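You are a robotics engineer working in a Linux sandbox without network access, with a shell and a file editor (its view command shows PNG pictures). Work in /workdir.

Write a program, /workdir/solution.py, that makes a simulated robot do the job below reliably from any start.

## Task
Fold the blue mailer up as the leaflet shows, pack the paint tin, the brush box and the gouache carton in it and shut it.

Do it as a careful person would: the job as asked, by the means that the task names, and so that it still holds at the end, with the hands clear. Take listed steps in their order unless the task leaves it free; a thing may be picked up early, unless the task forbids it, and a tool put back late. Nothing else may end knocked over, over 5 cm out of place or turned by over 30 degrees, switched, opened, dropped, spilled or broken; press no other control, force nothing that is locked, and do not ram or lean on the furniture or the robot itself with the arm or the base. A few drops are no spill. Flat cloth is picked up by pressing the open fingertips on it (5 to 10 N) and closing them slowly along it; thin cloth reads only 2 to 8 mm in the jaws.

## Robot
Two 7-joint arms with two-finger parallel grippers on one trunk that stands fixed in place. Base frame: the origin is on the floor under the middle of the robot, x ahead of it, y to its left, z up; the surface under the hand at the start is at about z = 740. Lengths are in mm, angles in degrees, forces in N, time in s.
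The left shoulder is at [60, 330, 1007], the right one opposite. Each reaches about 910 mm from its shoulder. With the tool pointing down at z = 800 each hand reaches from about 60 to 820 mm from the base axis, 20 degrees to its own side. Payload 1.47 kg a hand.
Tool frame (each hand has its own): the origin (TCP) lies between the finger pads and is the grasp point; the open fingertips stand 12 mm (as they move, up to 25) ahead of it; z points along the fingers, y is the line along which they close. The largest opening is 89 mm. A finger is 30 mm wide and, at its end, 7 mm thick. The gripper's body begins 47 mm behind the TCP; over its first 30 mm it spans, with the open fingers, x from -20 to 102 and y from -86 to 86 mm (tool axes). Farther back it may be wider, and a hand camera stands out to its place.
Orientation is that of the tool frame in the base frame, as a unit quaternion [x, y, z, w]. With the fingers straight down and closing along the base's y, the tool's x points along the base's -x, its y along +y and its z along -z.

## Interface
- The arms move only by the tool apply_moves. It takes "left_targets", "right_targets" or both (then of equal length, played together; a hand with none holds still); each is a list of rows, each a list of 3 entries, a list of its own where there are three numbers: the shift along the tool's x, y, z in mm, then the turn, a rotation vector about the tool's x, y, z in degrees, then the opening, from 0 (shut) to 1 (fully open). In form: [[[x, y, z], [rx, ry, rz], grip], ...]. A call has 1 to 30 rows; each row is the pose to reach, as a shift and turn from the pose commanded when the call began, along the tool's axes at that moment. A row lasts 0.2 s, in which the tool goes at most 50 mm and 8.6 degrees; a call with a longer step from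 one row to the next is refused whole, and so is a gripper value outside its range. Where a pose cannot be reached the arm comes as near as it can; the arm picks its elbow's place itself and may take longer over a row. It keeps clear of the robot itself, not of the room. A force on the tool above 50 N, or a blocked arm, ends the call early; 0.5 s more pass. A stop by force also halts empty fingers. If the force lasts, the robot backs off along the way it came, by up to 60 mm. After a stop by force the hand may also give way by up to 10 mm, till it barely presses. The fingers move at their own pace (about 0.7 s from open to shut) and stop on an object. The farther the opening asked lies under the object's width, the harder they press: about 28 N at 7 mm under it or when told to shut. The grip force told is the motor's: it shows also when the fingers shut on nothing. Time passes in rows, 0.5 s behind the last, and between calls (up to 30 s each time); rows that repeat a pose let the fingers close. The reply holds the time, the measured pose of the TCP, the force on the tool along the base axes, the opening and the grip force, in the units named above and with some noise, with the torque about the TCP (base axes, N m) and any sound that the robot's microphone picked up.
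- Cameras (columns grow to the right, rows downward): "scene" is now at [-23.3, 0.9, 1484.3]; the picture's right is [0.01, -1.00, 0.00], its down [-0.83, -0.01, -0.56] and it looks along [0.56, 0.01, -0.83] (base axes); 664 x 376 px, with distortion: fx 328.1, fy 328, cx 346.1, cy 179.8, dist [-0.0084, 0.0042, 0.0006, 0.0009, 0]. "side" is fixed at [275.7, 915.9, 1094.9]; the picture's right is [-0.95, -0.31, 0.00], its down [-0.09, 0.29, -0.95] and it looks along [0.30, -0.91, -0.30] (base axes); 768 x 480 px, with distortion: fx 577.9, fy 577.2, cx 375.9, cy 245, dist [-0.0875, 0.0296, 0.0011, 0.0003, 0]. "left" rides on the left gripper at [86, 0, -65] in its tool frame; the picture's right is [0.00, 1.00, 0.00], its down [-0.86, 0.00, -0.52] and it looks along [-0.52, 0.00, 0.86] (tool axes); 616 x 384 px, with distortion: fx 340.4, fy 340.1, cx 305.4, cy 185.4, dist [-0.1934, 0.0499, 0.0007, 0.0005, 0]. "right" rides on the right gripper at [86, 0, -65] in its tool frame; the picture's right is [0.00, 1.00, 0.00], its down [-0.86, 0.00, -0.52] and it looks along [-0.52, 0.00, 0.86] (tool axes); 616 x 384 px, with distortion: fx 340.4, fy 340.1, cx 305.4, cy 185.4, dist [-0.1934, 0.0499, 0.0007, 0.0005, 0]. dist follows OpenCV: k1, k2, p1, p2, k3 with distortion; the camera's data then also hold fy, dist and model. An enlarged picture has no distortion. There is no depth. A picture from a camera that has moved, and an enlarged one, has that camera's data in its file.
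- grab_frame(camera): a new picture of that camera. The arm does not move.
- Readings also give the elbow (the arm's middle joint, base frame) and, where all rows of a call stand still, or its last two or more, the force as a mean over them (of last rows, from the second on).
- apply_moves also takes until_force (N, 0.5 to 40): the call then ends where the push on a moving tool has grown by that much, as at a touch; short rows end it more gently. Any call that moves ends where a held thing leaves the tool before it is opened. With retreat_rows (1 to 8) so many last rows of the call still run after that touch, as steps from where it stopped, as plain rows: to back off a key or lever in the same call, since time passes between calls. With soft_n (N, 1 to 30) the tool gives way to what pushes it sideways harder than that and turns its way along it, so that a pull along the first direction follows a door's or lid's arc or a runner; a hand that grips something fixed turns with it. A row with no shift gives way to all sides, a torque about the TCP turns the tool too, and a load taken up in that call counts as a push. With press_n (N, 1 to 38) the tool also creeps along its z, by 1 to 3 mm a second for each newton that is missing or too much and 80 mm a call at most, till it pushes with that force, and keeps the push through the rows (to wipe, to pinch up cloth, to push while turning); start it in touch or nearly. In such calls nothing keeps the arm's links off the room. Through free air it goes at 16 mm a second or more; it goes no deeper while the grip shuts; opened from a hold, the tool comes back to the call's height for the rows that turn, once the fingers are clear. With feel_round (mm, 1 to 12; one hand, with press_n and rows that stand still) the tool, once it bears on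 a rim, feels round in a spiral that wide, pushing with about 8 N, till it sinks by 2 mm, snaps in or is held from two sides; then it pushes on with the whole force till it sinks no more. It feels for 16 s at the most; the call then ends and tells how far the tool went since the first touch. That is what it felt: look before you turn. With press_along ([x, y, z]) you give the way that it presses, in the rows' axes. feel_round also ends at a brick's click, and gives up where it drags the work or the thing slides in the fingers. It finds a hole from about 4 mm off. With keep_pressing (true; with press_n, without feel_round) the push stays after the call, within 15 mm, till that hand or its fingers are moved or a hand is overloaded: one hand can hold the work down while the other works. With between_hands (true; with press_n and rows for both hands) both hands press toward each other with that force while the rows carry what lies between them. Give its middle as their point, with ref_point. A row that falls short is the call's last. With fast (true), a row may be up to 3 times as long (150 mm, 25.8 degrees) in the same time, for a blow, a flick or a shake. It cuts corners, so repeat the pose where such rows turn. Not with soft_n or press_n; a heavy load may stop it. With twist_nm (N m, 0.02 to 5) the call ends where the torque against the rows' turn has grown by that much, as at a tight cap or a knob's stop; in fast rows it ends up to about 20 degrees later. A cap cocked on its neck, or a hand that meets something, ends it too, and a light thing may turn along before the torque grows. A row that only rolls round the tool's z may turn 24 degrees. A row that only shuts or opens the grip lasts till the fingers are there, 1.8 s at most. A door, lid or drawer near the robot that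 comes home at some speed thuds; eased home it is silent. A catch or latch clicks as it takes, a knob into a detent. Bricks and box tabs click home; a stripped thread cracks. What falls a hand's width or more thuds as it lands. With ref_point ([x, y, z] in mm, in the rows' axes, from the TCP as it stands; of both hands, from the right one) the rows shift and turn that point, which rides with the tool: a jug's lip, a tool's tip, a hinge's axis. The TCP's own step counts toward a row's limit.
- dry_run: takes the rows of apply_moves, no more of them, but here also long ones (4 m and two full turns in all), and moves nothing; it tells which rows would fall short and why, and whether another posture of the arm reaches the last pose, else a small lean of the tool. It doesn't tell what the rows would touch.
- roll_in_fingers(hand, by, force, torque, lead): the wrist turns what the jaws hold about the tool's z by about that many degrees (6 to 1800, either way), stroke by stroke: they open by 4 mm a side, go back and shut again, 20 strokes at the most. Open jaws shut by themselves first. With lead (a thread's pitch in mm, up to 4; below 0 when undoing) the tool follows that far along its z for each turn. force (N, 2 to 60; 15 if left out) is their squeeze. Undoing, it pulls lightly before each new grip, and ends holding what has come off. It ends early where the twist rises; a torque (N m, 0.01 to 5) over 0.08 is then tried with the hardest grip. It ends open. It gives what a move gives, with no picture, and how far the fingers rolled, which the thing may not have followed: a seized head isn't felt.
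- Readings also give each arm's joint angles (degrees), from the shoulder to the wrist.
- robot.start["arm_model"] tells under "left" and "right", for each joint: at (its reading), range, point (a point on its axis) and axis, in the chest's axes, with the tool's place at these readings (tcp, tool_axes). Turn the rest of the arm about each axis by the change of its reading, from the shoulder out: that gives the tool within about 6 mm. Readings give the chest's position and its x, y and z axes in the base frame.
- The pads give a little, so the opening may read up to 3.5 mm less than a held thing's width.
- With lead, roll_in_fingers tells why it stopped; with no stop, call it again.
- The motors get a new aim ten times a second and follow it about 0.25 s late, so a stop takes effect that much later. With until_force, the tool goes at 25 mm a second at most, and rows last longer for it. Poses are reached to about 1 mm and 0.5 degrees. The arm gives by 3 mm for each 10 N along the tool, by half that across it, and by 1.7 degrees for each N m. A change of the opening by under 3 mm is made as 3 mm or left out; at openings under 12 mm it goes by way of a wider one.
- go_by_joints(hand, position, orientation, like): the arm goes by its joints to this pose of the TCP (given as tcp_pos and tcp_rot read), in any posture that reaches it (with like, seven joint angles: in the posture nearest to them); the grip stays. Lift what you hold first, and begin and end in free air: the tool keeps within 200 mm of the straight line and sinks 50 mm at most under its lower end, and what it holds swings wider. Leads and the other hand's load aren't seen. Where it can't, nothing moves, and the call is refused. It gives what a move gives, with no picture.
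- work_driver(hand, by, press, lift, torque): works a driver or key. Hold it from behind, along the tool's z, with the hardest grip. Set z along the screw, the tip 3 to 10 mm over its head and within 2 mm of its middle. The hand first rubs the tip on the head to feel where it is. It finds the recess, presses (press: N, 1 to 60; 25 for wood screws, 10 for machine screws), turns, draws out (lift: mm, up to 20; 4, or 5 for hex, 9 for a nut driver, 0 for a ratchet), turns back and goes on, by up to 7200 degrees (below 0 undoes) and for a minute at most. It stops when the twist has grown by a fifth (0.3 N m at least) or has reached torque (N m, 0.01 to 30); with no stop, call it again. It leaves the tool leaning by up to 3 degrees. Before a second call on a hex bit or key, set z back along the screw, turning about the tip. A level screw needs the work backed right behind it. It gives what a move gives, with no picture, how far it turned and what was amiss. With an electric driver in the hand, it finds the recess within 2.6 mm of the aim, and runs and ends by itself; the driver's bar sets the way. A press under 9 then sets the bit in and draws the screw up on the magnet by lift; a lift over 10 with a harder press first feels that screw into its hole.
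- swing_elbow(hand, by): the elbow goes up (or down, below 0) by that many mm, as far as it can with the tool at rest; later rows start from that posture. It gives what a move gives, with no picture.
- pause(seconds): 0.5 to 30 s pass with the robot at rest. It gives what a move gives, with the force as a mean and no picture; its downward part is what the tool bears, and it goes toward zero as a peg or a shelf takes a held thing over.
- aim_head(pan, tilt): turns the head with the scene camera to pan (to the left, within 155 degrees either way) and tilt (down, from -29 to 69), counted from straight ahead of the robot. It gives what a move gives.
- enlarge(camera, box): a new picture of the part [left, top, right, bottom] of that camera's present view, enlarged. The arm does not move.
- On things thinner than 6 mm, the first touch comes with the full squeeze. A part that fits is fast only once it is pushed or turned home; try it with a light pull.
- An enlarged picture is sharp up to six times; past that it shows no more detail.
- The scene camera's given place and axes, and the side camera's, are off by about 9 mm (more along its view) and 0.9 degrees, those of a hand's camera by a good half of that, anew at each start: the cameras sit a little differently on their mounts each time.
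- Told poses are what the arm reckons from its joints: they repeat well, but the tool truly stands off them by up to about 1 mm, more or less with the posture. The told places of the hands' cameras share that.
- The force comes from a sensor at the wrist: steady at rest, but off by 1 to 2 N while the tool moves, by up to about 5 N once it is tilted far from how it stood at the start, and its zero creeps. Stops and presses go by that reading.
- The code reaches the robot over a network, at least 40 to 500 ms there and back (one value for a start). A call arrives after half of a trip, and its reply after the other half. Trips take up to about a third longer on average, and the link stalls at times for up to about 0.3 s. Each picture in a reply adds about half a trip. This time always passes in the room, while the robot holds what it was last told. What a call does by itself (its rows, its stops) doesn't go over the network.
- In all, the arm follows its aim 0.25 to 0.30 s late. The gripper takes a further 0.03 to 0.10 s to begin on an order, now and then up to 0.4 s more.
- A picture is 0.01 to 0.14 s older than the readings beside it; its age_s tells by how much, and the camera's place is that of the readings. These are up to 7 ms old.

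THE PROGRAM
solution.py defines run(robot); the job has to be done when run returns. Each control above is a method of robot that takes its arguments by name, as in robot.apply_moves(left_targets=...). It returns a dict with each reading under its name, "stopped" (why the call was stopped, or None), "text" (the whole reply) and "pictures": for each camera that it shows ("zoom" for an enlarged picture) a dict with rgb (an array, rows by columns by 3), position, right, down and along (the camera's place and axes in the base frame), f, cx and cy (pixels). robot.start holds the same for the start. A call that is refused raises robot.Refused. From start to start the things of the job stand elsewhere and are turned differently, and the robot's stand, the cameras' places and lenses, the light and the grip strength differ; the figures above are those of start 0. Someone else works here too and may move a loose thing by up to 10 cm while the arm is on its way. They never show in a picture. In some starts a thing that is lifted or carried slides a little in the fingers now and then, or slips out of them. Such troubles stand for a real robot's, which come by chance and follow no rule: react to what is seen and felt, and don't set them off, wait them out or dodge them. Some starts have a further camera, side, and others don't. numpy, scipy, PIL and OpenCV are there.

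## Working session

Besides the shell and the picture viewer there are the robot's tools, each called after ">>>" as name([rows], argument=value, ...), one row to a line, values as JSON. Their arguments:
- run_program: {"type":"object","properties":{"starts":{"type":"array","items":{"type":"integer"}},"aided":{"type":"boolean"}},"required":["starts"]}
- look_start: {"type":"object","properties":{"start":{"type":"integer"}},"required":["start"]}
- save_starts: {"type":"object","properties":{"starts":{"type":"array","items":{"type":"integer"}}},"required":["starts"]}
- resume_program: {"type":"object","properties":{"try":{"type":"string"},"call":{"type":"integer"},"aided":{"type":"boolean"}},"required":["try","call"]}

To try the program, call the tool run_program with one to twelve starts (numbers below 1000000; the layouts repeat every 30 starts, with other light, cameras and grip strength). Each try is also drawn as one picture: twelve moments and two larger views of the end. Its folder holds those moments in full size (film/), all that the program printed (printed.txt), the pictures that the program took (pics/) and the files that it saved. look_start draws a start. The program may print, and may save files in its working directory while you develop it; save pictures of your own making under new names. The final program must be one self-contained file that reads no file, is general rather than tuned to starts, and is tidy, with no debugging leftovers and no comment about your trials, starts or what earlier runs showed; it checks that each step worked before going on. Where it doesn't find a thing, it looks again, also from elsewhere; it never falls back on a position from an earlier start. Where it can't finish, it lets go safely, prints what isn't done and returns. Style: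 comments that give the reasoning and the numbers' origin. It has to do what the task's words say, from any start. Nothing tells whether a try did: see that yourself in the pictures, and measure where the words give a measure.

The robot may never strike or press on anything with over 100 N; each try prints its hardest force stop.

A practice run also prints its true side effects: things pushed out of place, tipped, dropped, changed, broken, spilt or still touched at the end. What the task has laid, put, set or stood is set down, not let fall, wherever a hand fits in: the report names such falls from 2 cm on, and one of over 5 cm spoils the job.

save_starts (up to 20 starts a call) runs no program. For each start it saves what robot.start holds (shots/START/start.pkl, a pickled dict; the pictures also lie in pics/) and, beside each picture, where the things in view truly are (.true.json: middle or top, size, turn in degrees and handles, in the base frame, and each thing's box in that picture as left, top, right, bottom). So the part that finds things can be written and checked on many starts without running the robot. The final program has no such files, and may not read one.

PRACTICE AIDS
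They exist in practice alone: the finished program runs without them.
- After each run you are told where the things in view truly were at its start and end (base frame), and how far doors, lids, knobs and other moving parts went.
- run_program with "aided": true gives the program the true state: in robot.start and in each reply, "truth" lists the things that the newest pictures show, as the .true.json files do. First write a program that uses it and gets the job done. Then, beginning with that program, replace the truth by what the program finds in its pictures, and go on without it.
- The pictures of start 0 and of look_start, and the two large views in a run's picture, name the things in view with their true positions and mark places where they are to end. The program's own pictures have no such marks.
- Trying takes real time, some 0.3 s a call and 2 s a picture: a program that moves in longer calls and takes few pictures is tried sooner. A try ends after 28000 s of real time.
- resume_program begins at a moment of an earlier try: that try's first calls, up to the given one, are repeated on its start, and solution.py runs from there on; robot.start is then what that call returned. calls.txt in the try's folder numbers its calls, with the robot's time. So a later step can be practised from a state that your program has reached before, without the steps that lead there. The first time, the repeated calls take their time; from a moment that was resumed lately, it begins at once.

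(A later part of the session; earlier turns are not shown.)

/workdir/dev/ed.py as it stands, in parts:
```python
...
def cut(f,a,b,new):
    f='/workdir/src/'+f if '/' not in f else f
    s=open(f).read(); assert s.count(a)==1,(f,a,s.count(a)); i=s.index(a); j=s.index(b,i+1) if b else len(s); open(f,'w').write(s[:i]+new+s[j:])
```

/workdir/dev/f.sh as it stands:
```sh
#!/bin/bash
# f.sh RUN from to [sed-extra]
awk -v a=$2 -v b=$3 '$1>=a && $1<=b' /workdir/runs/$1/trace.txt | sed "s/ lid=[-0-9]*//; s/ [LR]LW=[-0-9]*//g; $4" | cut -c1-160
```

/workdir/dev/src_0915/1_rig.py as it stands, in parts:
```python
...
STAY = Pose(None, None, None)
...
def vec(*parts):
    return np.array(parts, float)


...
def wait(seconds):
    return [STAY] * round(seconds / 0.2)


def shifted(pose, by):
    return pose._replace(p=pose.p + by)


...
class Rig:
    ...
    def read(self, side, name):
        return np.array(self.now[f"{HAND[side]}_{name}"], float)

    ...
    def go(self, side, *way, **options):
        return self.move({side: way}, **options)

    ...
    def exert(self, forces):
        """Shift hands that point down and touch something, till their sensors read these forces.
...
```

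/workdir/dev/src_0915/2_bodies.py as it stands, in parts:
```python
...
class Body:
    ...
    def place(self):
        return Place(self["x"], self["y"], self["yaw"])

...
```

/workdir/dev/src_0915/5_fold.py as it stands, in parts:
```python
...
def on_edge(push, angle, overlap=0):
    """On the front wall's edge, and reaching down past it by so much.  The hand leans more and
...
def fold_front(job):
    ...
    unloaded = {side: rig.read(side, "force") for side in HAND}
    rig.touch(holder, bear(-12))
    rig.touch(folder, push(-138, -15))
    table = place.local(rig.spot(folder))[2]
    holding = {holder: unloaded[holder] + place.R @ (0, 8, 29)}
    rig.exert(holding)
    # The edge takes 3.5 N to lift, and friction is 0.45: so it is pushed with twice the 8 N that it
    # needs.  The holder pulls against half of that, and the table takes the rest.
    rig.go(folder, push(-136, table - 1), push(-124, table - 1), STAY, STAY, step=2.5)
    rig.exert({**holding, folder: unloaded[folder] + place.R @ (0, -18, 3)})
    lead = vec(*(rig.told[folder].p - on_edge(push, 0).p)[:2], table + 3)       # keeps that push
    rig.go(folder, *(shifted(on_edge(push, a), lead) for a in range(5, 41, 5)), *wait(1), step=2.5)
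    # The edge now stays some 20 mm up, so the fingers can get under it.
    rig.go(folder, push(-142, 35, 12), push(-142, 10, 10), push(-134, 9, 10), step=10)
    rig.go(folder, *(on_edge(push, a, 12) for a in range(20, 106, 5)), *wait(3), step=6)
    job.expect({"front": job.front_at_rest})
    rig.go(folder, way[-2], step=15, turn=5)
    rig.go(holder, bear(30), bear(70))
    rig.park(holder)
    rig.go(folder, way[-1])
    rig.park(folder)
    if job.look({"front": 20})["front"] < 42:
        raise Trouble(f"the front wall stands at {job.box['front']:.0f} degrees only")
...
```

```bash
cd /workdir; cat dev/ed.py; dev/f.sh 087_start0 55 75; echo; dev/f.sh 087_start36 55 80; cat runs/087_start0/log.txt | tail -20
```

```text
def sub(f,a,b):
    f='/workdir/src/'+f if '/' not in f else f
    s=open(f).read(); assert s.count(a)==1,(f,a,s.count(a)); open(f,'w').write(s.replace(a,b))
def cut(f,a,b,new):
    f='/workdir/src/'+f if '/' not in f else f
    s=open(f).read(); assert s.count(a)==1,(f,a,s.count(a)); i=s.index(a); j=s.index(b,i+1) if b else len(s); open(f,'w').write(s[:i]+new+s[j:])
55 apply 111s |l -45,-144,7 F0,0,0 g0 |r -51,35,5 F0,0,0 g0 |  @1,0,1 -1
56 apply 113s |l -45,-144,1 F-0,0,0 g0 |r -51,35,5 F0,0,-0 g0 |  @1,0,1 -1
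57 apply 114s |l -45,-144,1 F-0,-0,0 g0 |r -52,34,5 F2,2,6 g0 |  @1,-0,1 -1
58 apply 116s |l -45,-144,1 F-0,-0,-0 g0 |r -52,32,4 F4,4,11 g0 |  @1,-0,1 -1
59 apply 118s |l -45,-144,1 F-0,-0,-0 g0 |r -52,32,4 F4,5,15 g0 |  @1,-0,1 -1
60 apply 120s |l -44,-144,1 F-0,-0,0 g0 |r -52,32,4 F1,7,18 g0 |  @1,-0,1 -1
61 apply 121s |l -44,-144,1 F-0,-0,-0 g0 |r -52,32,4 F3,6,21 g0 |  @1,-0,1 -1
62 apply 122s |l -45,-144,1 F-0,-0,-0 g0 |r -52,32,4 F-1,7,21 g0 |  @1,-0,1 -1
63 apply 125s |l -45,-136,1 F-1,-12,9 g0 |r -52,32,4 F-2,7,20 g0 |  @1,-1,1 -1
64 apply 126s |l -45,-136,1 F-0,-16,7 g0 |r -52,32,4 F3,6,23 g0 |  @1,-0,1 -1
65 apply 128s |l -45,-135,1 F-1,-18,8 g0 |r -52,32,4 F1,7,22 g0 |  @1,-0,1 -1
66 apply 129s |l -45,-135,1 F-0,-16,3 g0 |r -52,32,4 F1,7,22 g0 |  @1,-0,1 -1
67 apply 136s |l -45,-116,46 F2,-14,8 g0 |r -52,32,4 F1,7,22 g0 | FW=43 @1,-0,1 -1
68 apply 138s |l -44,-140,8 F-0,-0,0 g0 |r -52,32,4 F1,7,22 g0 | FW=18 @1,-0,1 -1
69 apply 145s |l -45,-55,51 F-1,-3,-1 g0 |r -52,32,4 F2,7,22 g0 | FW=105 @1,-0,1 -1
70 apply 147s |l -45,-55,51 F-0,-3,-1 g0 |r -52,32,4 F1,7,22 g0 | FW=105 @1,-0,1 -1
71 apply 149s |l -45,-136,55 F-0,0,0 g0 |r -52,32,4 F1,7,22 g0 | FW=58 @1,-0,1 -1
72 apply 150s |l -45,-136,55 F-0,0,0 g0 |r -51,35,73 F0,-0,-0 g0 | FW=58 @3,-3,1 0
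73 go_by 154s |l -45,-136,55 F-0,-0,0 g0 | FW=58 @3,-3,1 0
74 apply 155s |l -45,-141,105 F0,-0,-0 g0 | FW=58 @3,-3,1 0
75 go_by 160s | FW=58 @3,-3,1 0

55 apply 96s |l -41,30,13 F0,-0,0 g0 |r -44,-145,8 F0,0,0 g0 | FW=7 @-0,-1,1 0
56 apply 98s |l -41,30,5 F-0,-0,1 g0 |r -44,-145,7 F-0,-0,-0 g0 | FW=7 @-0,-1,1 0
57 apply 100s |l -41,30,5 F0,-0,0 g0 |r -44,-145,-0 F0,0,0 g0 | FW=7 @-0,-1,1 0
58 apply 102s |l -41,30,4 F1,4,7 g0 |r -44,-145,-0 F0,-1,-0 g0 | FW=7 @-0,-2,1 0
59 apply 103s |l -41,30,4 F-1,1,20 g0 |r -44,-145,0 F0,-0,-0 g0 | FW=7 @-0,-2,1 0
60 apply 105s |l -41,30,4 F1,7,21 g0 |r -44,-145,-0 F-0,-0,0 g0 | FW=7 @-0,-2,1 0
61 apply 106s |l -41,30,4 F-0,5,27 g0 |r -44,-145,0 F-0,-0,-0 g0 | FW=7 @-0,-2,1 0
62 apply 108s |l -41,30,3 F-1,7,27 g0 |r -44,-145,0 F0,-1,-0 g0 | FW=7 @-0,-2,1 0
63 apply 110s |l -41,30,4 F-1,8,25 g0 |r -45,-145,-0 F9,-19,8 g0 | FW=7 @-0,-2,1 0
64 apply 111s |l -41,30,3 F1,7,30 g0 |r -45,-145,-0 F-4,-13,2 g0 | FW=7 @-0,-1,1 0
65 apply 113s |l -41,30,3 F1,7,29 g0 |r -45,-145,-0 F4,-19,6 g0 | FW=7 @-0,-1,1 0
66 apply 114s |l -41,30,3 F1,7,29 g0 |r -45,-145,-0 F-2,-16,2 g0 | FW=7 @-0,-1,1 0
67 apply 115s |l -41,30,3 F1,8,29 g0 |r -45,-145,-0 F1,-18,3 g0 | FW=7 @-0,-1,1 0
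68 apply 122s |l -41,30,3 F1,7,30 g0 |r -41,-117,44 F-2,-4,-1 g0 | FW=53 @-0,-1,1 0
69 apply 124s |l -41,30,3 F0,7,30 g0 |r -44,-142,8 F-0,-0,-0 g0 | FW=24 @-0,-1,1 0
70 apply 131s |l -41,30,3 F1,7,30 g0 |r -45,-56,53 F1,-3,-1 g0 | FW=105 @-0,-1,1 0
71 apply 132s |l -41,30,3 F0,7,30 g0 |r -45,-56,53 F1,-3,-1 g0 | FW=105 @-0,-1,1 0
72 apply 135s |l -41,30,3 F0,6,30 g0 |r -44,-138,54 F-0,0,0 g0 | FW=59 @-0,-1,1 0
73 apply 136s |l -41,30,72 F0,-0,-0 g0 |r -44,-137,54 F-0,0,0 g0 | FW=58 @-1,-4,2 0
74 go_by 138s |r -44,-138,54 F0,0,-0 g0 | FW=58 @-1,-4,2 0
75 apply 139s |r -45,-142,104 F-0,0,-0 g0 | FW=58 @-1,-4,2 0
76 go_by 143s | FW=58 @-1,-4,2 0
   fit 5 s0.71 c1035 (524,231,-120) e(14,5,0)
   fit 17 s1.00 c1062 (511,227,-120) e(1,1,0)
== 0 finding the mailer n=17 t=26 
   fit 18 s1.00 c1062 (511,227,-120) e(1,1,0) front=1/0
   fit 18 s1.00 c1062 (511,227,-120) e(1,1,0) front=1/0
   fit 24 s1.00 c609 (511,227,-120) e(1,1,0)
   fit 24 s1.00 c609 (511,227,-120) e(1,1,0)
   fit 46 s1.00 c1063 (508,228,-119) e(1,1,1) front=1/0
   fit 46 s1.00 c1063 (508,228,-119) e(1,1,1) front=1/0
   at call 46 
Trouble in folding up the front wall: the front wall stands at 1 degrees only.
   fit 47 s1.00 c1063 (508,228,-119) e(1,1,1) front=1/0
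   fit 47 s1.00 c1063 (508,228,-119) e(1,1,1) front=1/0
   fit 53 s1.00 c614 (508,228,-119) e(1,1,1)
   fit 53 s1.00 c614 (508,228,-119) e(1,1,1)
   fit 76 s1.00 c907 (505,228,-119) e(1,1,-0) front=59/58
   fit 76 s1.00 c907 (505,228,-119) e(1,1,-0) front=59/58
== 1 olding up the front wall n=76 t=160 
The mailer is folded, packed and shut.
FW=58
```

```bash
cd /workdir; python3 - <<'E'
exec(open('dev/ed.py').read())
cut('5_fold.py',"    rig.go(folder, push(-136, table - 1), push(-124, table - 1)","    rig.go(folder, *(on_edge(push, a, 12) for a in range(20, 106, 5))",'''    for force in (18, 21, 15, 21):
        rig.go(folder, push(-136, table - 1), push(-124, table - 1), STAY, STAY, step=2.5)
        rig.exert({**holding, folder: unloaded[folder] + place.R @ (0, -force, 3)})
        lead = vec(*(rig.told[folder].p - on_edge(push, 0).p)[:2], table + 3)       # keeps that push
        rig.go(folder, *(shifted(on_edge(push, a), lead) for a in range(5, 41, 5)), *wait(1), step=2.5)
        borne = np.linalg.norm(rig.read(folder, "force") - unloaded[folder])
        rig.go(folder, push(-142, 35, 12), push(-142, 10, 10), step=10)
        if borne > 2:                            # else the edge has slipped off the fingers
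            break
        rig.go(folder, push(-140, 7))
    # The edge now stays some 20 mm up, so the fingers can get under it.
    rig.go(folder, push(-134, 9, 10), step=10)
''')
E
sed -n '/^def fold_front/,/^def lid_axes/p' src/5_fold.py; dev/mk.sh dev "VERB=0; LAST=2; TRIES=2"
```

```text
def fold_front(job):
    """One hand bears on the base.  The other pushes its shut fingertips against the front wall's
    edge and lifts that by friction; then it goes under the edge and sweeps the wall over."""
    rig = job.rig
    if job.look({"front": 20})["front"] > 42:
        return
    rig.move({side: [jaws(0)] for side in HAND})
    share = share_front(job)
    if share[0] < 7:                             # too near a shoulder, or the table's edge
        push_back(job)
        share = share_front(job)
    if share[0] < -10:
        raise Trouble("the mailer lies out of reach")
    _, folder, push, bear, swept = share
    holder, place = -folder, job.box.place

    way = front_way(push)
    rig.fly(folder, *way)
    rig.go(folder, way[1])
    rig.fly(holder, bear(70), bear(3), other=swept)
    rig.go(holder, bear(25))
    job.confirm(place)
    rig.move({holder: [bear(10), STAY, STAY], folder: [push(-138, 7)]})
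    unloaded = {side: rig.read(side, "force") for side in HAND}
    rig.touch(holder, bear(-12))
    rig.touch(folder, push(-138, -15))
    table = place.local(rig.spot(folder))[2]
    holding = {holder: unloaded[holder] + place.R @ (0, 8, 29)}
    rig.exert(holding)
    # The edge takes 3.5 N to lift, and friction is 0.45: so it is pushed with twice the 8 N that it
    # needs.  The holder pulls against half of that, and the table takes the rest.
    for force in (18, 21, 15, 21):
        rig.go(folder, push(-136, table - 1), push(-124, table - 1), STAY, STAY, step=2.5)
        rig.exert({**holding, folder: unloaded[folder] + place.R @ (0, -force, 3)})
        lead = vec(*(rig.told[folder].p - on_edge(push, 0).p)[:2], table + 3)       # keeps that push
        rig.go(folder, *(shifted(on_edge(push, a), lead) for a in range(5, 41, 5)), *wait(1), step=2.5)
        borne = np.linalg.norm(rig.read(folder, "force") - unloaded[folder])
        rig.go(folder, push(-142, 35, 12), push(-142, 10, 10), step=10)
        if borne > 2:                            # else the edge has slipped off the fingers
            break
        rig.go(folder, push(-140, 7))
    # The edge now stays some 20 mm up, so the fingers can get under it.
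    rig.go(folder, push(-134, 9, 10), step=10)
    rig.go(folder, *(on_edge(push, a, 12) for a in range(20, 106, 5)), *wait(3), step=6)
    job.expect({"front": job.front_at_rest})
    rig.go(folder, way[-2], step=15, turn=5)
    rig.go(holder, bear(30), bear(70))
    rig.park(holder)
    rig.go(folder, way[-1])
    rig.park(folder)
    if job.look({"front": 20})["front"] < 42:
        raise Trouble(f"the front wall stands at {job.box['front']:.0f} degrees only")


def lid_axes(slope):
```

>>> run_program(starts=[0,36,13,16,18,19,20,25], aided=true)

```text
start 0: the program ran to its end; ended at 118 s after 58 calls; force stops 0; side effects: none; picture: runs/088_start0/film.png
truly, at the start (base frame, mm): blue mailer middle [510.0, 226.0, 741.0], turned -120.0 degrees; paint tin middle [546.0, -226.0, 757.0], turned -57.0 degrees; blue mailer inside top [514.0, 224.0, 743.0], turned -120.0 degrees; brush box middle [480.0, -268.0, 757.0], turned -57.0 degrees; gouache carton middle [424.0, -304.0, 757.0], turned -57.0 degrees; blue mailer right front ear middle [365.0, 163.0, 741.0], turned to -0.0 degrees (shut 90.0, open 0.0); blue mailer right outer wall middle [441.0, 107.0, 741.0], turned to 0.0 degrees (shut 90.0, open 0.0); blue mailer right wall top middle [422.0, 74.0, 741.0], turned to 0.0 degrees (shut 90.0, open 0.0); blue mailer front wall middle [427.0, 274.0, 741.0], turned to 0.0 degrees (shut 90.0, open 0.0); goods board middle [487.0, -264.0, 744.0], turned -57.0 degrees; blue mailer right inner wall middle [404.0, 42.0, 741.0], turned to 0.0 degrees (shut 90.0, open 0.0); blue mailer right back ear middle [529.0, 69.0, 741.0], turned to 0.0 degrees (shut 90.0, open 0.0); blue mailer back wall middle [594.0, 178.0, 741.0], turned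 to -0.0 degrees (shut 90.0, open 0.0); blue mailer left front ear middle [492.0, 384.0, 741.0], turned to -0.0 degrees (shut 90.0, open 0.0); blue mailer left outer wall middle [579.0, 346.0, 741.0], turned to 0.0 degrees (shut 90.0, open 0.0); blue mailer right lid wing middle [617.0, 29.0, 741.0], turned to 0.0 degrees (shut 90.0, open 0.0)
truly, at the end (base frame, mm): blue mailer middle [509.0, 226.0, 741.0], turned -119.0 degrees; paint tin middle [546.0, -226.0, 757.0], turned -57.0 degrees; blue mailer inside top [513.0, 224.0, 743.0], turned -119.0 degrees; brush box middle [480.0, -268.0, 757.0], turned -57.0 degrees; gouache carton middle [424.0, -304.0, 757.0], turned -57.0 degrees; blue mailer left front ear middle [503.0, 376.0, 769.0], turned to 0.0 degrees (shut 90.0, open 0.0); goods board middle [487.0, -264.0, 744.0], turned -57.0 degrees; blue mailer front wall middle [440.0, 265.0, 770.0], turned to 57.1 degrees (shut 90.0, open 0.0); blue mailer left wall top middle [596.0, 379.0, 742.0], turned to -0.0 degrees (shut 90.0, open 0.0); blue mailer left inner wall middle [614.0, 411.0, 742.0], turned to -0.0 degrees (shut 90.0, open 0.0); blue mailer left outer wall middle [577.0, 346.0, 742.0], turned to 0.1 degrees (shut 90.0, open 0.0); blue mailer right front ear middle [378.0, 153.0, 769.0], turned to -0.0 degrees (shut 90.0, open 0.0); blue mailer left back ear middle [654.0, 290.0, 742.0], turned to 0.1 degrees (shut 90.0, open 0.0)
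truly, parts that move: blue mailer right front ear turns from 90 (shut) to 0 (open) degrees: -0 at the start, -0 to -0 on the way, -0 at the end; blue mailer right outer wall turns from 90 (shut) to 0 (open) degrees: 0 at the start, 0 to 0.3 on the way, 0.1 at the end; blue mailer right wall top turns from 90 (shut) to 0 (open) degrees: 0 at the start, 0 to 0 on the way, -0 at the end; blue mailer front wall turns from 90 (shut) to 0 (open) degrees: 0 at the start, 0 to 103.1 on the way, 57.1 at the end; blue mailer right inner wall turns from 90 (shut) to 0 (open) degrees: 0 at the start, 0 to 0 on the way, 0 at the end; blue mailer right back ear turns from 90 (shut) to 0 (open) degrees: 0 at the start, 0 to 0 on the way, 0 at the end; blue mailer back wall turns from 90 (shut) to 0 (open) degrees: -0 at the start, -0 to 0.1 on the way, 0 at the end; blue mailer left front ear turns from 90 (shut) to 0 (open) degrees: -0 at the start, -0 to -0 on the way, 0 at the end
   WALL 2 -62
The mailer is folded, packed and shut.
FW=57

start 36: the program ran to its end; ended at 89 s after 48 calls; force stops 0; side effects: none; picture: runs/088_start36/film.png
truly, at the start (base frame, mm): blue mailer middle [481.0, 225.0, 741.0], turned -81.0 degrees; paint tin middle [537.0, -127.0, 757.0], turned -58.0 degrees; blue mailer inside top [485.0, 226.0, 743.0], turned -81.0 degrees; brush box middle [471.0, -168.0, 757.0], turned -58.0 degrees; gouache carton middle [414.0, -204.0, 757.0], turned -58.0 degrees; blue mailer front wall middle [386.0, 210.0, 741.0], turned to 0.0 degrees (shut 90.0, open 0.0); goods board middle [477.0, -164.0, 744.0], turned -58.0 degrees; blue mailer left front ear middle [368.0, 337.0, 741.0], turned to -0.0 degrees (shut 90.0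, open 0.0); blue mailer left outer wall middle [460.0, 361.0, 741.0], turned to 0.0 degrees (shut 90.0, open 0.0); blue mailer right front ear middle [407.0, 85.0, 741.0], turned to -0.0 degrees (shut 90.0, open 0.0); blue mailer left wall top middle [454.0, 399.0, 741.0], turned to 0.0 degrees (shut 90.0, open 0.0); blue mailer back wall middle [576.0, 240.0, 741.0], turned to -0.0 degrees (shut 90.0, open 0.0); blue mailer right outer wall middle [502.0, 89.0, 741.0], turned to 0.0 degrees (shut 90.0, open 0.0); blue mailer left back ear middle [555.0, 365.0, 741.0], turned to 0.0 degrees (shut 90.0, open 0.0); blue mailer left inner wall middle [448.0, 436.0, 741.0], turned to 0.0 degrees (shut 90.0, open 0.0); blue mailer right inner wall middle [513.0, 14.0, 741.0], turned to 0.0 degrees (shut 90.0, open 0.0)
truly, at the end (base frame, mm): blue mailer middle [478.0, 225.0, 741.0], turned -81.0 degrees; paint tin middle [537.0, -127.0, 757.0], turned -58.0 degrees; blue mailer inside top [482.0, 225.0, 743.0], turned -81.0 degrees; brush box middle [471.0, -168.0, 757.0], turned -58.0 degrees; gouache carton middle [414.0, -204.0, 757.0], turned -58.0 degrees; blue mailer left inner wall middle [445.0, 435.0, 742.0], turned to -0.0 degrees (shut 90.0, open 0.0); blue mailer left front ear middle [380.0, 338.0, 770.0], turned to 0.0 degrees (shut 90.0, open 0.0); blue mailer left wall top middle [451.0, 398.0, 742.0], turned to -0.0 degrees (shut 90.0, open 0.0); blue mailer left outer wall middle [457.0, 361.0, 742.0], turned to 0.0 degrees (shut 90.0, open 0.0); goods board middle [477.0, -164.0, 744.0], turned -58.0 degrees; blue mailer left back ear middle [552.0, 365.0, 742.0], turned to 0.0 degrees (shut 90.0, open 0.0); blue mailer front wall middle [400.0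, 212.0, 771.0], turned to 58.3 degrees (shut 90.0, open 0.0); blue mailer left lid wing middle [648.0, 371.0, 742.0], turned to 0.0 degrees (shut 90.0, open 0.0); blue mailer back wall middle [573.0, 240.0, 742.0], turned to 0.0 degrees (shut 90.0, open 0.0)
truly, parts that move: blue mailer front wall turns from 90 (shut) to 0 (open) degrees: 0 at the start, 0 to 105.4 on the way, 58.3 at the end; blue mailer left front ear turns from 90 (shut) to 0 (open) degrees: -0 at the start, -0 to -0 on the way, 0 at the end; blue mailer left outer wall turns from 90 (shut) to 0 (open) degrees: 0 at the start, 0 to 0 on the way, 0 at the end; blue mailer right front ear turns from 90 (shut) to 0 (open) degrees: -0 at the start, -0 to -0 on the way, -0 at the end; blue mailer left wall top turns from 90 (shut) to 0 (open) degrees: 0 at the start, 0 to 0 on the way, -0 at the end; blue mailer back wall turns from 90 (shut) to 0 (open) degrees: -0 at the start, -0 to -0 on the way, 0 at the end; blue mailer right outer wall turns from 90 (shut) to 0 (open) degrees: 0 at the start, 0 to 0 on the way, 0 at the end; blue mailer left back ear turns from 90 (shut) to 0 (open) degrees: 0 at the start, 0 to 0 on the way, 0 at the end
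   WALL 2 -17
The mailer is folded, packed and shut.
FW=58

start 13: the program ran to its end; ended at 88 s after 47 calls; force stops 0; side effects: none; picture: runs/088_start13/film.png
truly, at the start (base frame, mm): blue mailer middle [522.0, 204.0, 741.0], turned -29.0 degrees; paint tin middle [592.0, -230.0, 757.0], turned 147.0 degrees; blue mailer inside top [524.0, 208.0, 743.0], turned -29.0 degrees; brush box middle [635.0, -165.0, 757.0], turned 147.0 degrees; gouache carton middle [672.0, -109.0, 757.0], turned 147.0 degrees; goods board middle [631.0, -171.0, 744.0], turned 147.0 degrees; blue mailer left front ear middle [364.0, 182.0, 741.0], turned to -0.0 degrees (shut 90.0, open 0.0); blue mailer front wall middle [476.0, 120.0, 741.0], turned to 0.0 degrees (shut 90.0, open 0.0); blue mailer left outer wall middle [401.0, 271.0, 741.0], turned to -0.0 degrees (shut 90.0, open 0.0); blue mailer left wall top middle [367.0, 289.0, 741.0], turned to 0.0 degrees (shut 90.0, open 0.0); blue mailer left inner wall middle [335.0, 307.0, 741.0], turned to 0.0 degrees (shut 90.0, open 0.0); blue mailer left back ear middle [455.0, 349.0, 741.0], turned to 0.0 degrees (shut 90.0, open 0.0); blue mailer back wall middle [568.0, 289.0, 741.0], turned to -0.0 degrees (shut 90.0, open 0.0); blue mailer right front ear middle [588.0, 60.0, 741.0], turned to -0.0 degrees (shut 90.0, open 0.0); blue mailer right outer wall middle [643.0, 138.0, 741.0], turned to 0.0 degrees (shut 90.0, open 0.0); blue mailer right wall top middle [676.0, 120.0, 741.0], turned to 0.0 degrees (shut 90.0, open 0.0)
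truly, at the end (base frame, mm): blue mailer middle [519.0, 203.0, 741.0], turned -29.0 degrees; paint tin middle [592.0, -230.0, 757.0], turned 147.0 degrees; blue mailer inside top [521.0, 206.0, 743.0], turned -29.0 degrees; brush box middle [635.0, -165.0, 757.0], turned 147.0 degrees; gouache carton middle [672.0, -109.0, 757.0], turned 147.0 degrees; blue mailer left lid wing middle [508.0, 427.0, 742.0], turned to 0.0 degrees (shut 90.0, open 0.0); blue mailer left back ear middle [453.0, 347.0, 742.0], turned to 0.0 degrees (shut 90.0, open 0.0); blue mailer left inner wall middle [332.0, 305.0, 742.0], turned to -0.0 degrees (shut 90.0, open 0.0); blue mailer left wall top middle [365.0, 287.0, 742.0], turned to -0.0 degrees (shut 90.0, open 0.0); blue mailer left outer wall middle [398.0, 269.0, 742.0], turned to 0.0 degrees (shut 90.0, open 0.0); blue mailer lid middle [611.0, 370.0, 742.0], turned to -0.0 degrees (shut 90.0, open 0.0); blue mailer tuck flap middle [654.0, 449.0, 742.0], turned to 0.0 degrees (shut 90.0, open 0.0); blue mailer back wall middle [565.0, 287.0, 742.0], turned to 0.0 degrees (shut 90.0, open 0.0); blue mailer left front ear middle [369.0, 195.0, 770.0], turned to -0.0 degrees (shut 90.0, open 0.0); goods board middle [631.0, -171.0, 744.0], turned 147.0 degrees
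truly, parts that move: blue mailer left front ear turns from 90 (shut) to 0 (open) degrees: -0 at the start, -0 to -0 on the way, -0 at the end; blue mailer front wall turns from 90 (shut) to 0 (open) degrees: 0 at the start, 0 to 105.6 on the way, 58.3 at the end; blue mailer left outer wall turns from 90 (shut) to 0 (open) degrees: -0 at the start, -0 to -0 on the way, 0 at the end; blue mailer left wall top turns from 90 (shut) to 0 (open) degrees: 0 at the start, 0 to 0 on the way, -0 at the end; blue mailer left inner wall turns from 90 (shut) to 0 (open) degrees: 0 at the start, 0 to 0 on the way, -0 at the end; blue mailer left back ear turns from 90 (shut) to 0 (open) degrees: 0 at the start, 0 to 0 on the way, 0 at the end; blue mailer back wall turns from 90 (shut) to 0 (open) degrees: -0 at the start, -0 to -0 on the way, 0 at the end; blue mailer right front ear turns from 90 (shut) to 0 (open) degrees: -0 at the start, -0 to -0 on the way, 0 at the end
   WALL 2 -67
The mailer is folded, packed and shut.
FW=58

start 16: the program ran to its end; ended at 102 s after 54 calls; force stops 0; side effects: none; picture: runs/088_start16/film.png
truly, at the start (base frame, mm): blue mailer middle [452.0, 117.0, 741.0], turned -150.0 degrees; paint tin middle [398.0, -225.0, 757.0], turned 7.0 degrees; blue mailer inside top [454.0, 113.0, 743.0], turned -150.0 degrees; brush box middle [407.0, -302.0, 757.0], turned 7.0 degrees; gouache carton middle [415.0, -369.0, 757.0], turned 7.0 degrees; goods board middle [406.0, -294.0, 744.0], turned 7.0 degrees; blue mailer right outer wall middle [332.0, 48.0, 741.0], turned to 0.0 degrees (shut 90.0, open 0.0); blue mailer right wall top middle [299.0, 30.0, 741.0], turned to 0.0 degrees (shut 90.0, open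 0.0); blue mailer right back ear middle [388.0, -29.0, 741.0], turned to 0.0 degrees (shut 90.0, open 0.0); blue mailer right front ear middle [295.0, 136.0, 741.0], turned to -0.0 degrees (shut 90.0, open 0.0); blue mailer back wall middle [500.0, 33.0, 741.0], turned to -0.0 degrees (shut 90.0, open 0.0); blue mailer right inner wall middle [267.0, 11.0, 741.0], turned to 0.0 degrees (shut 90.0, open 0.0); blue mailer front wall middle [405.0, 200.0, 741.0], turned to 0.0 degrees (shut 90.0, open 0.0); blue mailer right lid wing middle [444.0, -107.0, 741.0], turned to 0.0 degrees (shut 90.0, open 0.0); blue mailer tuck flap middle [591.0, -128.0, 741.0], turned to -0.0 degrees (shut 90.0, open 0.0); blue mailer lid middle [546.0, -49.0, 741.0], turned to 0.0 degrees (shut 90.0, open 0.0)
truly, at the end (base frame, mm): blue mailer middle [450.0, 119.0, 742.0], turned -150.0 degrees; paint tin middle [398.0, -225.0, 757.0], turned 7.0 degrees; blue mailer inside top [452.0, 116.0, 743.0], turned -150.0 degrees; brush box middle [407.0, -302.0, 757.0], turned 7.0 degrees; gouache carton middle [415.0, -369.0, 757.0], turned 7.0 degrees; goods board middle [406.0, -294.0, 744.0], turned 7.0 degrees; blue mailer right lid wing middle [443.0, -105.0, 742.0], turned to 0.0 degrees (shut 90.0, open 0.0); blue mailer left front ear middle [522.0, 250.0, 770.0], turned to 0.0 degrees (shut 90.0, open 0.0); blue mailer front wall middle [411.0, 187.0, 771.0], turned to 59.7 degrees (shut 90.0, open 0.0); blue mailer tuck flap middle [590.0, -125.0, 742.0], turned to 0.0 degrees (shut 90.0, open 0.0); blue mailer right back ear middle [387.0, -26.0, 742.0], turned to 0.0 degrees (shut 90.0, open 0.0); blue mailer lid middle [545.0, -46.0, 742.0], turned to -0.0 degrees (shut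 90.0, open 0.0)
truly, parts that move: blue mailer right outer wall turns from 90 (shut) to 0 (open) degrees: 0 at the start, 0 to 0 on the way, -0 at the end; blue mailer right wall top turns from 90 (shut) to 0 (open) degrees: 0 at the start, 0 to 0 on the way, 0 at the end; blue mailer right back ear turns from 90 (shut) to 0 (open) degrees: 0 at the start, 0 to 0 on the way, 0 at the end; blue mailer right front ear turns from 90 (shut) to 0 (open) degrees: -0 at the start, -0 to -0 on the way, -0 at the end; blue mailer back wall turns from 90 (shut) to 0 (open) degrees: -0 at the start, -0 to -0 on the way, 0 at the end; blue mailer right inner wall turns from 90 (shut) to 0 (open) degrees: 0 at the start, 0 to 0 on the way, 0 at the end; blue mailer front wall turns from 90 (shut) to 0 (open) degrees: 0 at the start, 0 to 107.8 on the way, 59.7 at the end; blue mailer right lid wing turns from 90 (shut) to 0 (open) degrees: 0 at the start, 0 to 0 on the way, 0 at the end
   WALL 2 -110
The mailer is folded, packed and shut.
FW=60

start 18: the program ran to its end; ended at 93 s after 48 calls; force stops 0; side effects: none; picture: runs/088_start18/film.png
truly, at the start (base frame, mm): blue mailer middle [471.0, 167.0, 741.0], turned -76.0 degrees; paint tin middle [552.0, -297.0, 757.0], turned 174.0 degrees; blue mailer inside top [475.0, 168.0, 743.0], turned -76.0 degrees; brush box middle [560.0, -219.0, 757.0], turned 174.0 degrees; gouache carton middle [567.0, -153.0, 757.0], turned 174.0 degrees; goods board middle [559.0, -227.0, 744.0], turned 174.0 degrees; blue mailer front wall middle [378.0, 144.0, 741.0], turned to 0.0 degrees (shut 90.0, open 0.0); blue mailer back wall middle [564.0, 190.0, 741.0], turned to -0.0 degrees (shut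 90.0, open 0.0); blue mailer right front ear middle [409.0, 20.0, 741.0], turned to -0.0 degrees (shut 90.0, open 0.0); blue mailer right outer wall middle [504.0, 33.0, 741.0], turned to 0.0 degrees (shut 90.0, open 0.0); blue mailer left front ear middle [348.0, 268.0, 741.0], turned to -0.0 degrees (shut 90.0, open 0.0); blue mailer left outer wall middle [438.0, 301.0, 741.0], turned to 0.0 degrees (shut 90.0, open 0.0); blue mailer right inner wall middle [522.0, -40.0, 741.0], turned to 0.0 degrees (shut 90.0, open 0.0); blue mailer right wall top middle [513.0, -4.0, 741.0], turned to 0.0 degrees (shut 90.0, open 0.0); blue mailer right back ear middle [593.0, 65.0, 741.0], turned to 0.0 degrees (shut 90.0, open 0.0); blue mailer left wall top middle [429.0, 337.0, 741.0], turned to 0.0 degrees (shut 90.0, open 0.0)
truly, at the end (base frame, mm): blue mailer middle [468.0, 166.0, 741.0], turned -76.0 degrees; paint tin middle [552.0, -297.0, 757.0], turned 174.0 degrees; blue mailer inside top [472.0, 167.0, 743.0], turned -76.0 degrees; brush box middle [560.0, -219.0, 757.0], turned 174.0 degrees; gouache carton middle [567.0, -153.0, 757.0], turned 174.0 degrees; blue mailer left inner wall middle [416.0, 373.0, 742.0], turned to -0.0 degrees (shut 90.0, open 0.0); blue mailer left wall top middle [425.0, 337.0, 742.0], turned to 0.0 degrees (shut 90.0, open 0.0); blue mailer left front ear middle [360.0, 271.0, 770.0], turned to 0.0 degrees (shut 90.0, open 0.0); blue mailer left outer wall middle [434.0, 300.0, 742.0], turned to 0.0 degrees (shut 90.0, open 0.0); goods board middle [559.0, -227.0, 744.0], turned 174.0 degrees; blue mailer left back ear middle [529.0, 313.0, 742.0], turned to 0.0 degrees (shut 90.0, open 0.0); blue mailer left lid wing middle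 [624.0, 327.0, 742.0], turned to 0.0 degrees (shut 90.0, open 0.0); blue mailer right inner wall middle [520.0, -40.0, 742.0], turned to -0.0 degrees (shut 90.0, open 0.0); blue mailer front wall middle [391.0, 147.0, 771.0], turned to 58.2 degrees (shut 90.0, open 0.0); blue mailer right front ear middle [422.0, 23.0, 770.0], turned to -0.0 degrees (shut 90.0, open 0.0)
truly, parts that move: blue mailer front wall turns from 90 (shut) to 0 (open) degrees: 0 at the start, 0 to 105.2 on the way, 58.2 at the end; blue mailer back wall turns from 90 (shut) to 0 (open) degrees: -0 at the start, -0 to -0 on the way, 0 at the end; blue mailer right front ear turns from 90 (shut) to 0 (open) degrees: -0 at the start, -0 to -0 on the way, -0 at the end; blue mailer right outer wall turns from 90 (shut) to 0 (open) degrees: 0 at the start, 0 to 0.1 on the way, 0.1 at the end; blue mailer left front ear turns from 90 (shut) to 0 (open) degrees: -0 at the start, -0 to -0 on the way, 0 at the end; blue mailer left outer wall turns from 90 (shut) to 0 (open) degrees: 0 at the start, 0 to 0 on the way, 0 at the end; blue mailer right inner wall turns from 90 (shut) to 0 (open) degrees: 0 at the start, 0 to 0 on the way, -0 at the end; blue mailer right wall top turns from 90 (shut) to 0 (open) degrees: 0 at the start, 0 to 0 on the way, -0 at the end
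   WALL 2 -61
The mailer is folded, packed and shut.
FW=58

start 19: the program ran to its end; ended at 87 s after 49 calls; force stops 0; side effects: none; picture: runs/088_start19/film.png
truly, at the start (base frame, mm): blue mailer middle [567.0, 270.0, 741.0], turned -76.0 degrees; paint tin middle [700.0, -169.0, 757.0], turned -75.0 degrees; blue mailer inside top [571.0, 270.0, 743.0], turned -76.0 degrees; brush box middle [625.0, -189.0, 757.0], turned -75.0 degrees; gouache carton middle [560.0, -206.0, 757.0], turned -75.0 degrees; blue mailer front wall middle [474.0, 247.0, 741.0], turned to 0.0 degrees (shut 90.0, open 0.0); blue mailer right front ear middle [506.0, 123.0, 741.0], turned to -0.0 degrees (shut 90.0, open 0.0); blue mailer left front ear middle [445.0, 371.0, 741.0], turned to -0.0 degrees (shut 90.0, open 0.0); goods board middle [632.0, -187.0, 744.0], turned -75.0 degrees; blue mailer right outer wall middle [600.0, 136.0, 741.0], turned to 0.0 degrees (shut 90.0, open 0.0); blue mailer left outer wall middle [534.0, 404.0, 741.0], turned to 0.0 degrees (shut 90.0, open 0.0); blue mailer right wall top middle [609.0, 99.0, 741.0], turned to 0.0 degrees (shut 90.0, open 0.0); blue mailer left wall top middle [525.0, 440.0, 741.0], turned to 0.0 degrees (shut 90.0, open 0.0); blue mailer right inner wall middle [618.0, 63.0, 741.0], turned to 0.0 degrees (shut 90.0, open 0.0); blue mailer back wall middle [661.0, 293.0, 741.0], turned to -0.0 degrees (shut 90.0, open 0.0); blue mailer left inner wall middle [516.0, 476.0, 741.0], turned to 0.0 degrees (shut 90.0, open 0.0)
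truly, at the end (base frame, mm): blue mailer middle [564.0, 269.0, 741.0], turned -76.0 degrees; paint tin middle [700.0, -169.0, 757.0], turned -75.0 degrees; blue mailer inside top [568.0, 270.0, 743.0], turned -76.0 degrees; brush box middle [625.0, -189.0, 757.0], turned -75.0 degrees; gouache carton middle [560.0, -206.0, 757.0], turned -75.0 degrees; blue mailer left front ear middle [457.0, 375.0, 770.0], turned to -0.0 degrees (shut 90.0, open 0.0); blue mailer left inner wall middle [513.0, 476.0, 742.0], turned to -0.0 degrees (shut 90.0, open 0.0); blue mailer left wall top middle [522.0, 440.0, 742.0], turned to -0.0 degrees (shut 90.0, open 0.0); blue mailer left outer wall middle [531.0, 403.0, 742.0], turned to 0.1 degrees (shut 90.0, open 0.0); blue mailer front wall middle [487.0, 250.0, 771.0], turned to 59.0 degrees (shut 90.0, open 0.0); blue mailer left back ear middle [625.0, 416.0, 742.0], turned to 0.0 degrees (shut 90.0, open 0.0); goods board middle [632.0, -187.0, 744.0], turned -75.0 degrees; blue mailer back wall middle [657.0, 292.0, 741.0], turned to 0.0 degrees (shut 90.0, open 0.0); blue mailer left lid wing middle [721.0, 429.0, 742.0], turned to 0.1 degrees (shut 90.0, open 0.0)
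truly, parts that move: blue mailer front wall turns from 90 (shut) to 0 (open) degrees: 0 at the start, 0 to 106.7 on the way, 59 at the end; blue mailer right front ear turns from 90 (shut) to 0 (open) degrees: -0 at the start, -0 to -0 on the way, 0 at the end; blue mailer left front ear turns from 90 (shut) to 0 (open) degrees: -0 at the start, -0 to -0 on the way, -0 at the end; blue mailer right outer wall turns from 90 (shut) to 0 (open) degrees: 0 at the start, 0 to 0 on the way, 0 at the end; blue mailer left outer wall turns from 90 (shut) to 0 (open) degrees: 0 at the start, 0 to 0.1 on the way, 0.1 at the end; blue mailer right wall top turns from 90 (shut) to 0 (open) degrees: 0 at the start, 0 to 0 on the way, -0 at the end; blue mailer left wall top turns from 90 (shut) to 0 (open) degrees: 0 at the start, 0 to 0 on the way, -0 at the end; blue mailer right inner wall turns from 90 (shut) to 0 (open) degrees: 0 at the start, 0 to 0 on the way, -0 at the end
   WALL 2 -15
The mailer is folded, packed and shut.
FW=59

start 20: the program ran to its end; ended at 84 s after 48 calls; force stops 0; side effects: none; picture: runs/088_start20/film.png
truly, at the start (base frame, mm): blue mailer middle [346.0, 109.0, 741.0], turned -120.0 degrees; paint tin middle [319.0, -327.0, 757.0], turned 87.0 degrees; blue mailer inside top [349.0, 107.0, 743.0], turned -120.0 degrees; brush box middle [397.0, -330.0, 757.0], turned 87.0 degrees; gouache carton middle [463.0, -333.0, 757.0], turned 87.0 degrees; goods board middle [389.0, -330.0, 744.0], turned 87.0 degrees; blue mailer back wall middle [429.0, 61.0, 741.0], turned to -0.0 degrees (shut 90.0, open 0.0); blue mailer right back ear middle [364.0, -49.0, 741.0], turned to 0.0 degrees (shut 90.0, open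 0.0); blue mailer right outer wall middle [277.0, -10.0, 741.0], turned to 0.0 degrees (shut 90.0, open 0.0); blue mailer lid middle [511.0, 13.0, 741.0], turned to -0.0 degrees (shut 90.0, open 0.0); blue mailer right lid wing middle [452.0, -89.0, 741.0], turned to 0.0 degrees (shut 90.0, open 0.0); blue mailer right wall top middle [258.0, -43.0, 741.0], turned to 0.0 degrees (shut 90.0, open 0.0); blue mailer left back ear middle [492.0, 172.0, 741.0], turned to 0.0 degrees (shut 90.0, open 0.0); blue mailer front wall middle [263.0, 157.0, 741.0], turned to 0.0 degrees (shut 90.0, open 0.0); blue mailer right inner wall middle [239.0, -75.0, 741.0], turned to 0.0 degrees (shut 90.0, open 0.0); blue mailer right front ear middle [200.0, 46.0, 741.0], turned to -0.0 degrees (shut 90.0, open 0.0)
truly, at the end (base frame, mm): blue mailer middle [344.0, 110.0, 742.0], turned -120.0 degrees; paint tin middle [319.0, -327.0, 757.0], turned 87.0 degrees; blue mailer inside top [347.0, 108.0, 743.0], turned -120.0 degrees; brush box middle [397.0, -330.0, 757.0], turned 87.0 degrees; gouache carton middle [463.0, -333.0, 757.0], turned 87.0 degrees; goods board middle [389.0, -330.0, 744.0], turned 87.0 degrees; blue mailer left front ear middle [338.0, 260.0, 770.0], turned to 0.0 degrees (shut 90.0, open 0.0); blue mailer left inner wall middle [450.0, 295.0, 742.0], turned to -0.0 degrees (shut 90.0, open 0.0); blue mailer left wall top middle [431.0, 263.0, 742.0], turned to -0.0 degrees (shut 90.0, open 0.0); blue mailer right lid wing middle [450.0, -87.0, 742.0], turned to -0.0 degrees (shut 90.0, open 0.0); blue mailer left outer wall middle [412.0, 230.0, 742.0], turned to 0.0 degrees (shut 90.0, open 0.0); blue mailer right back ear middle [362.0, -48.0, 742.0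], turned to 0.0 degrees (shut 90.0, open 0.0); blue mailer right inner wall middle [237.0, -75.0, 742.0], turned to -0.0 degrees (shut 90.0, open 0.0); yellow painting smock middle [689.0, 682.0, 772.0], its own corners (two of the hem, then the upper outer ends) [[684.0, 761.0, 741.0], [693.0, 689.0, 741.0], [591.0, 633.0, 741.0], [766.0, 737.0, 741.0]], the middle of its top edge [667.0, 599.0, 745.0], 20% lying open; blue mailer right wall top middle [256.0, -43.0, 742.0], turned to -0.0 degrees (shut 90.0, open 0.0); blue mailer left back ear middle [489.0, 173.0, 742.0], turned to 0.0 degrees (shut 90.0, open 0.0)
truly, parts that move: blue mailer back wall turns from 90 (shut) to 0 (open) degrees: -0 at the start, -0 to -0 on the way, 0 at the end; blue mailer right back ear turns from 90 (shut) to 0 (open) degrees: 0 at the start, 0 to 0 on the way, 0 at the end; blue mailer right outer wall turns from 90 (shut) to 0 (open) degrees: 0 at the start, 0 to 0 on the way, 0 at the end; blue mailer lid turns from 90 (shut) to 0 (open) degrees: -0 at the start, -0 to -0 on the way, -0 at the end; blue mailer right lid wing turns from 90 (shut) to 0 (open) degrees: 0 at the start, 0 to 0 on the way, -0 at the end; blue mailer right wall top turns from 90 (shut) to 0 (open) degrees: 0 at the start, 0 to 0 on the way, -0 at the end; blue mailer left back ear turns from 90 (shut) to 0 (open) degrees: 0 at the start, 0 to 0 on the way, 0 at the end; blue mailer front wall turns from 90 (shut) to 0 (open) degrees: 0 at the start, 0 to 104.7 on the way, 57.7 at the end
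   WALL 2 -158
The mailer is folded, packed and shut.
FW=58

start 25: the program ran to its end; ended at 100 s after 46 calls; force stops 0; side effects: none; picture: runs/088_start25/film.png
truly, at the start (base frame, mm): blue mailer middle [468.0, 216.0, 741.0], turned -104.0 degrees; paint tin middle [608.0, -194.0, 757.0], turned -111.0 degrees; blue mailer inside top [471.0, 215.0, 743.0], turned -104.0 degrees; brush box middle [535.0, -166.0, 757.0], turned -111.0 degrees; gouache carton middle [472.0, -142.0, 757.0], turned -111.0 degrees; blue mailer front wall middle [375.0, 240.0, 741.0], turned to 0.0 degrees (shut 90.0, open 0.0); blue mailer right outer wall middle [433.0, 83.0, 741.0], turned to 0.0 degrees (shut 90.0, open 0.0); blue mailer right front ear middle [344.0, 116.0, 741.0], turned to -0.0 degrees (shut 90.0, open 0.0); blue mailer back wall middle [561.0, 192.0, 741.0], turned to -0.0 degrees (shut 90.0, open 0.0); blue mailer right wall top middle [424.0, 46.0, 741.0], turned to 0.0 degrees (shut 90.0, open 0.0); blue mailer right back ear middle [528.0, 69.0, 741.0], turned to 0.0 degrees (shut 90.0, open 0.0); blue mailer left front ear middle [408.0, 363.0, 741.0], turned to -0.0 degrees (shut 90.0, open 0.0); blue mailer right inner wall middle [415.0, 10.0, 741.0], turned to 0.0 degrees (shut 90.0, open 0.0); blue mailer left outer wall middle [502.0, 350.0, 741.0], turned to 0.0 degrees (shut 90.0, open 0.0); goods board middle [542.0, -169.0, 744.0], turned -111.0 degrees; blue mailer left back ear middle [591.0, 316.0, 741.0], turned to 0.0 degrees (shut 90.0, open 0.0)
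truly, at the end (base frame, mm): blue mailer middle [465.0, 217.0, 741.0], turned -104.0 degrees; paint tin middle [608.0, -194.0, 757.0], turned -111.0 degrees; blue mailer inside top [469.0, 216.0, 743.0], turned -104.0 degrees; brush box middle [535.0, -166.0, 757.0], turned -111.0 degrees; gouache carton middle [472.0, -142.0, 757.0], turned -111.0 degrees; blue mailer left front ear middle [421.0, 360.0, 770.0], turned to -0.0 degrees (shut 90.0, open 0.0); blue mailer left inner wall middle [518.0, 423.0, 742.0], turned to -0.0 degrees (shut 90.0, open 0.0); blue mailer left wall top middle [509.0, 387.0, 742.0], turned to -0.0 degrees (shut 90.0, open 0.0); blue mailer left outer wall middle [499.0, 351.0, 742.0], turned to 0.1 degrees (shut 90.0, open 0.0); goods board middle [542.0, -169.0, 744.0], turned -111.0 degrees; blue mailer front wall middle [388.0, 237.0, 771.0], turned to 59.0 degrees (shut 90.0, open 0.0); blue mailer left back ear middle [588.0, 317.0, 742.0], turned to 0.0 degrees (shut 90.0, open 0.0); blue mailer right inner wall middle [411.0, 11.0, 742.0], turned to -0.0 degrees (shut 90.0, open 0.0); blue mailer back wall middle [558.0, 193.0, 742.0], turned to 0.0 degrees (shut 90.0, open 0.0)
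truly, parts that move: blue mailer front wall turns from 90 (shut) to 0 (open) degrees: 0 at the start, 0 to 105.7 on the way, 59 at the end; blue mailer right outer wall turns from 90 (shut) to 0 (open) degrees: 0 at the start, 0 to 0 on the way, 0 at the end; blue mailer right front ear turns from 90 (shut) to 0 (open) degrees: -0 at the start, -0 to -0 on the way, 0 at the end; blue mailer back wall turns from 90 (shut) to 0 (open) degrees: -0 at the start, -0 to -0 on the way, 0 at the end; blue mailer right wall top turns from 90 (shut) to 0 (open) degrees: 0 at the start, 0 to 0 on the way, -0 at the end; blue mailer right back ear turns from 90 (shut) to 0 (open) degrees: 0 at the start, 0 to 0 on the way, 0 at the end; blue mailer left front ear turns from 90 (shut) to 0 (open) degrees: -0 at the start, -0 to -0 on the way, -0 at the end; blue mailer right inner wall turns from 90 (shut) to 0 (open) degrees: 0 at the start, 0 to 0 on the way, -0 at the end
   WALL 2 -16
The mailer is folded, packed and shut.
FW=59
```

```bash
cd /workdir; dev/f.sh 088_start0 33 53 's/|r[^|]*//'; echo; dev/f.sh 088_start16 30 48
```

```text
33 apply 58s |l -44,-144,1 F0,0,0 g0 |  @-0,-1,1 -0
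34 apply 60s |l -45,-136,1 F-1,-11,8 g0 |  @0,-2,1 -0
35 apply 62s |l -45,-136,1 F-1,-18,9 g0 |  @-0,-1,1 -0
36 apply 63s |l -45,-135,1 F0,-16,4 g0 |  @-0,-1,1 -0
37 apply 65s |l -45,-135,1 F0,-16,5 g0 |  @-0,-1,1 -0
38 apply 66s |l -45,-135,1 F0,-16,5 g0 |  @-0,-1,1 -0
39 apply 68s |l -45,-135,1 F0,-16,5 g0 |  @-0,-1,1 -0
40 apply 69s |l -45,-135,1 F-0,-16,4 g0 |  @-0,-1,1 -0
41 apply 76s |l -46,-111,46 F-0,0,0 g0 |  @-0,-1,1 -0
42 apply 78s |l -45,-148,10 F0,0,0 g0 |  @-0,-1,1 -0
43 apply 79s |l -44,-147,7 F0,0,0 g0 |  @-0,-1,1 -0
44 apply 82s |l -45,-137,1 F-1,-12,8 g0 |  @-0,-1,1 -0
45 apply 84s |l -45,-136,1 F-2,-20,10 g0 |  @-0,-1,1 -0
46 apply 85s |l -45,-135,1 F-0,-19,6 g0 |  @-0,-1,1 -0
47 apply 87s |l -45,-135,1 F-1,-20,5 g0 |  @-0,-1,1 -0
48 apply 93s |l -44,-114,46 F3,-13,8 g0 | FW=42 @-0,1,1 -0
49 apply 96s |l -44,-148,9 F-0,-0,0 g0 | FW=18 @-0,1,1 -0
50 apply 97s |l -44,-140,8 F-1,0,-0 g0 | FW=18 @-0,1,1 -0
51 apply 104s |l -44,-55,52 F-0,-2,1 g0 | FW=103 @-0,1,1 -0
52 apply 105s |l -44,-55,51 F-0,-2,1 g0 | FW=103 @-0,1,1 -0
53 apply 107s |l -44,-137,55 F-0,0,0 g0 | FW=57 @-0,1,1 -0

30 apply 50s |l -44,-145,0 F0,0,0 g0 |r -48,25,4 F1,7,20 g0 |  @-2,-3,1 1
31 apply 51s |l -44,-145,0 F0,-0,0 g0 |r -48,25,4 F3,7,23 g0 |  @-2,-3,1 1
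32 apply 52s |l -44,-145,0 F0,-0,0 g0 |r -48,25,4 F1,8,25 g0 |  @-2,-3,1 1
33 apply 53s |l -44,-145,0 F0,0,0 g0 |r -48,25,4 F1,7,26 g0 |  @-2,-4,1 1
34 apply 55s |l -45,-139,0 F-0,-17,8 g0 |r -48,25,4 F1,7,26 g0 |  @-2,-4,1 1
35 apply 57s |l -45,-139,0 F-0,-16,6 g0 |r -48,25,4 F0,8,27 g0 |  @-2,-3,1 1
36 apply 58s |l -45,-139,0 F-0,-17,5 g0 |r -48,25,4 F0,8,27 g0 |  @-2,-3,1 1
37 apply 64s |l -45,-113,46 F-0,0,0 g0 |r -48,25,4 F0,7,27 g0 |  @-1,-4,1 1
38 apply 66s |l -44,-148,9 F0,-0,0 g0 |r -48,25,4 F0,7,27 g0 |  @-1,-4,1 1
39 apply 67s |l -45,-147,7 F-0,0,0 g0 |r -48,25,4 F0,7,27 g0 |  @-1,-4,1 1
40 apply 70s |l -45,-139,0 F-1,-18,8 g0 |r -48,25,4 F-0,8,27 g0 |  @-1,-4,1 1
41 apply 72s |l -45,-139,0 F-1,-19,5 g0 |r -48,25,4 F0,8,27 g0 |  @-1,-4,1 1
42 apply 73s |l -45,-139,0 F0,-20,6 g0 |r -48,25,4 F-0,8,27 g0 |  @-1,-4,1 1
43 apply 74s |l -45,-138,0 F-0,-19,4 g0 |r -48,25,4 F0,8,27 g0 |  @-1,-4,1 1
44 apply 80s |l -45,-118,47 F2,-13,8 g0 |r -48,25,4 F0,8,27 g0 | FW=45 @-2,-3,1 1
45 apply 82s |l -44,-148,10 F0,0,0 g0 |r -48,25,4 F0,8,27 g0 | FW=19 @-2,-3,1 1
46 apply 83s |l -45,-141,8 F-0,-1,0 g0 |r -48,25,4 F0,8,27 g0 | FW=19 @-2,-3,1 1
47 apply 90s |l -45,-55,53 F0,-3,0 g0 |r -48,25,4 F0,8,27 g0 | FW=108 @-2,-3,1 1
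48 apply 91s |l -45,-54,53 F0,-3,-0 g0 |r -48,25,4 F0,8,27 g0 | FW=108 @-2,-3,1 1
```

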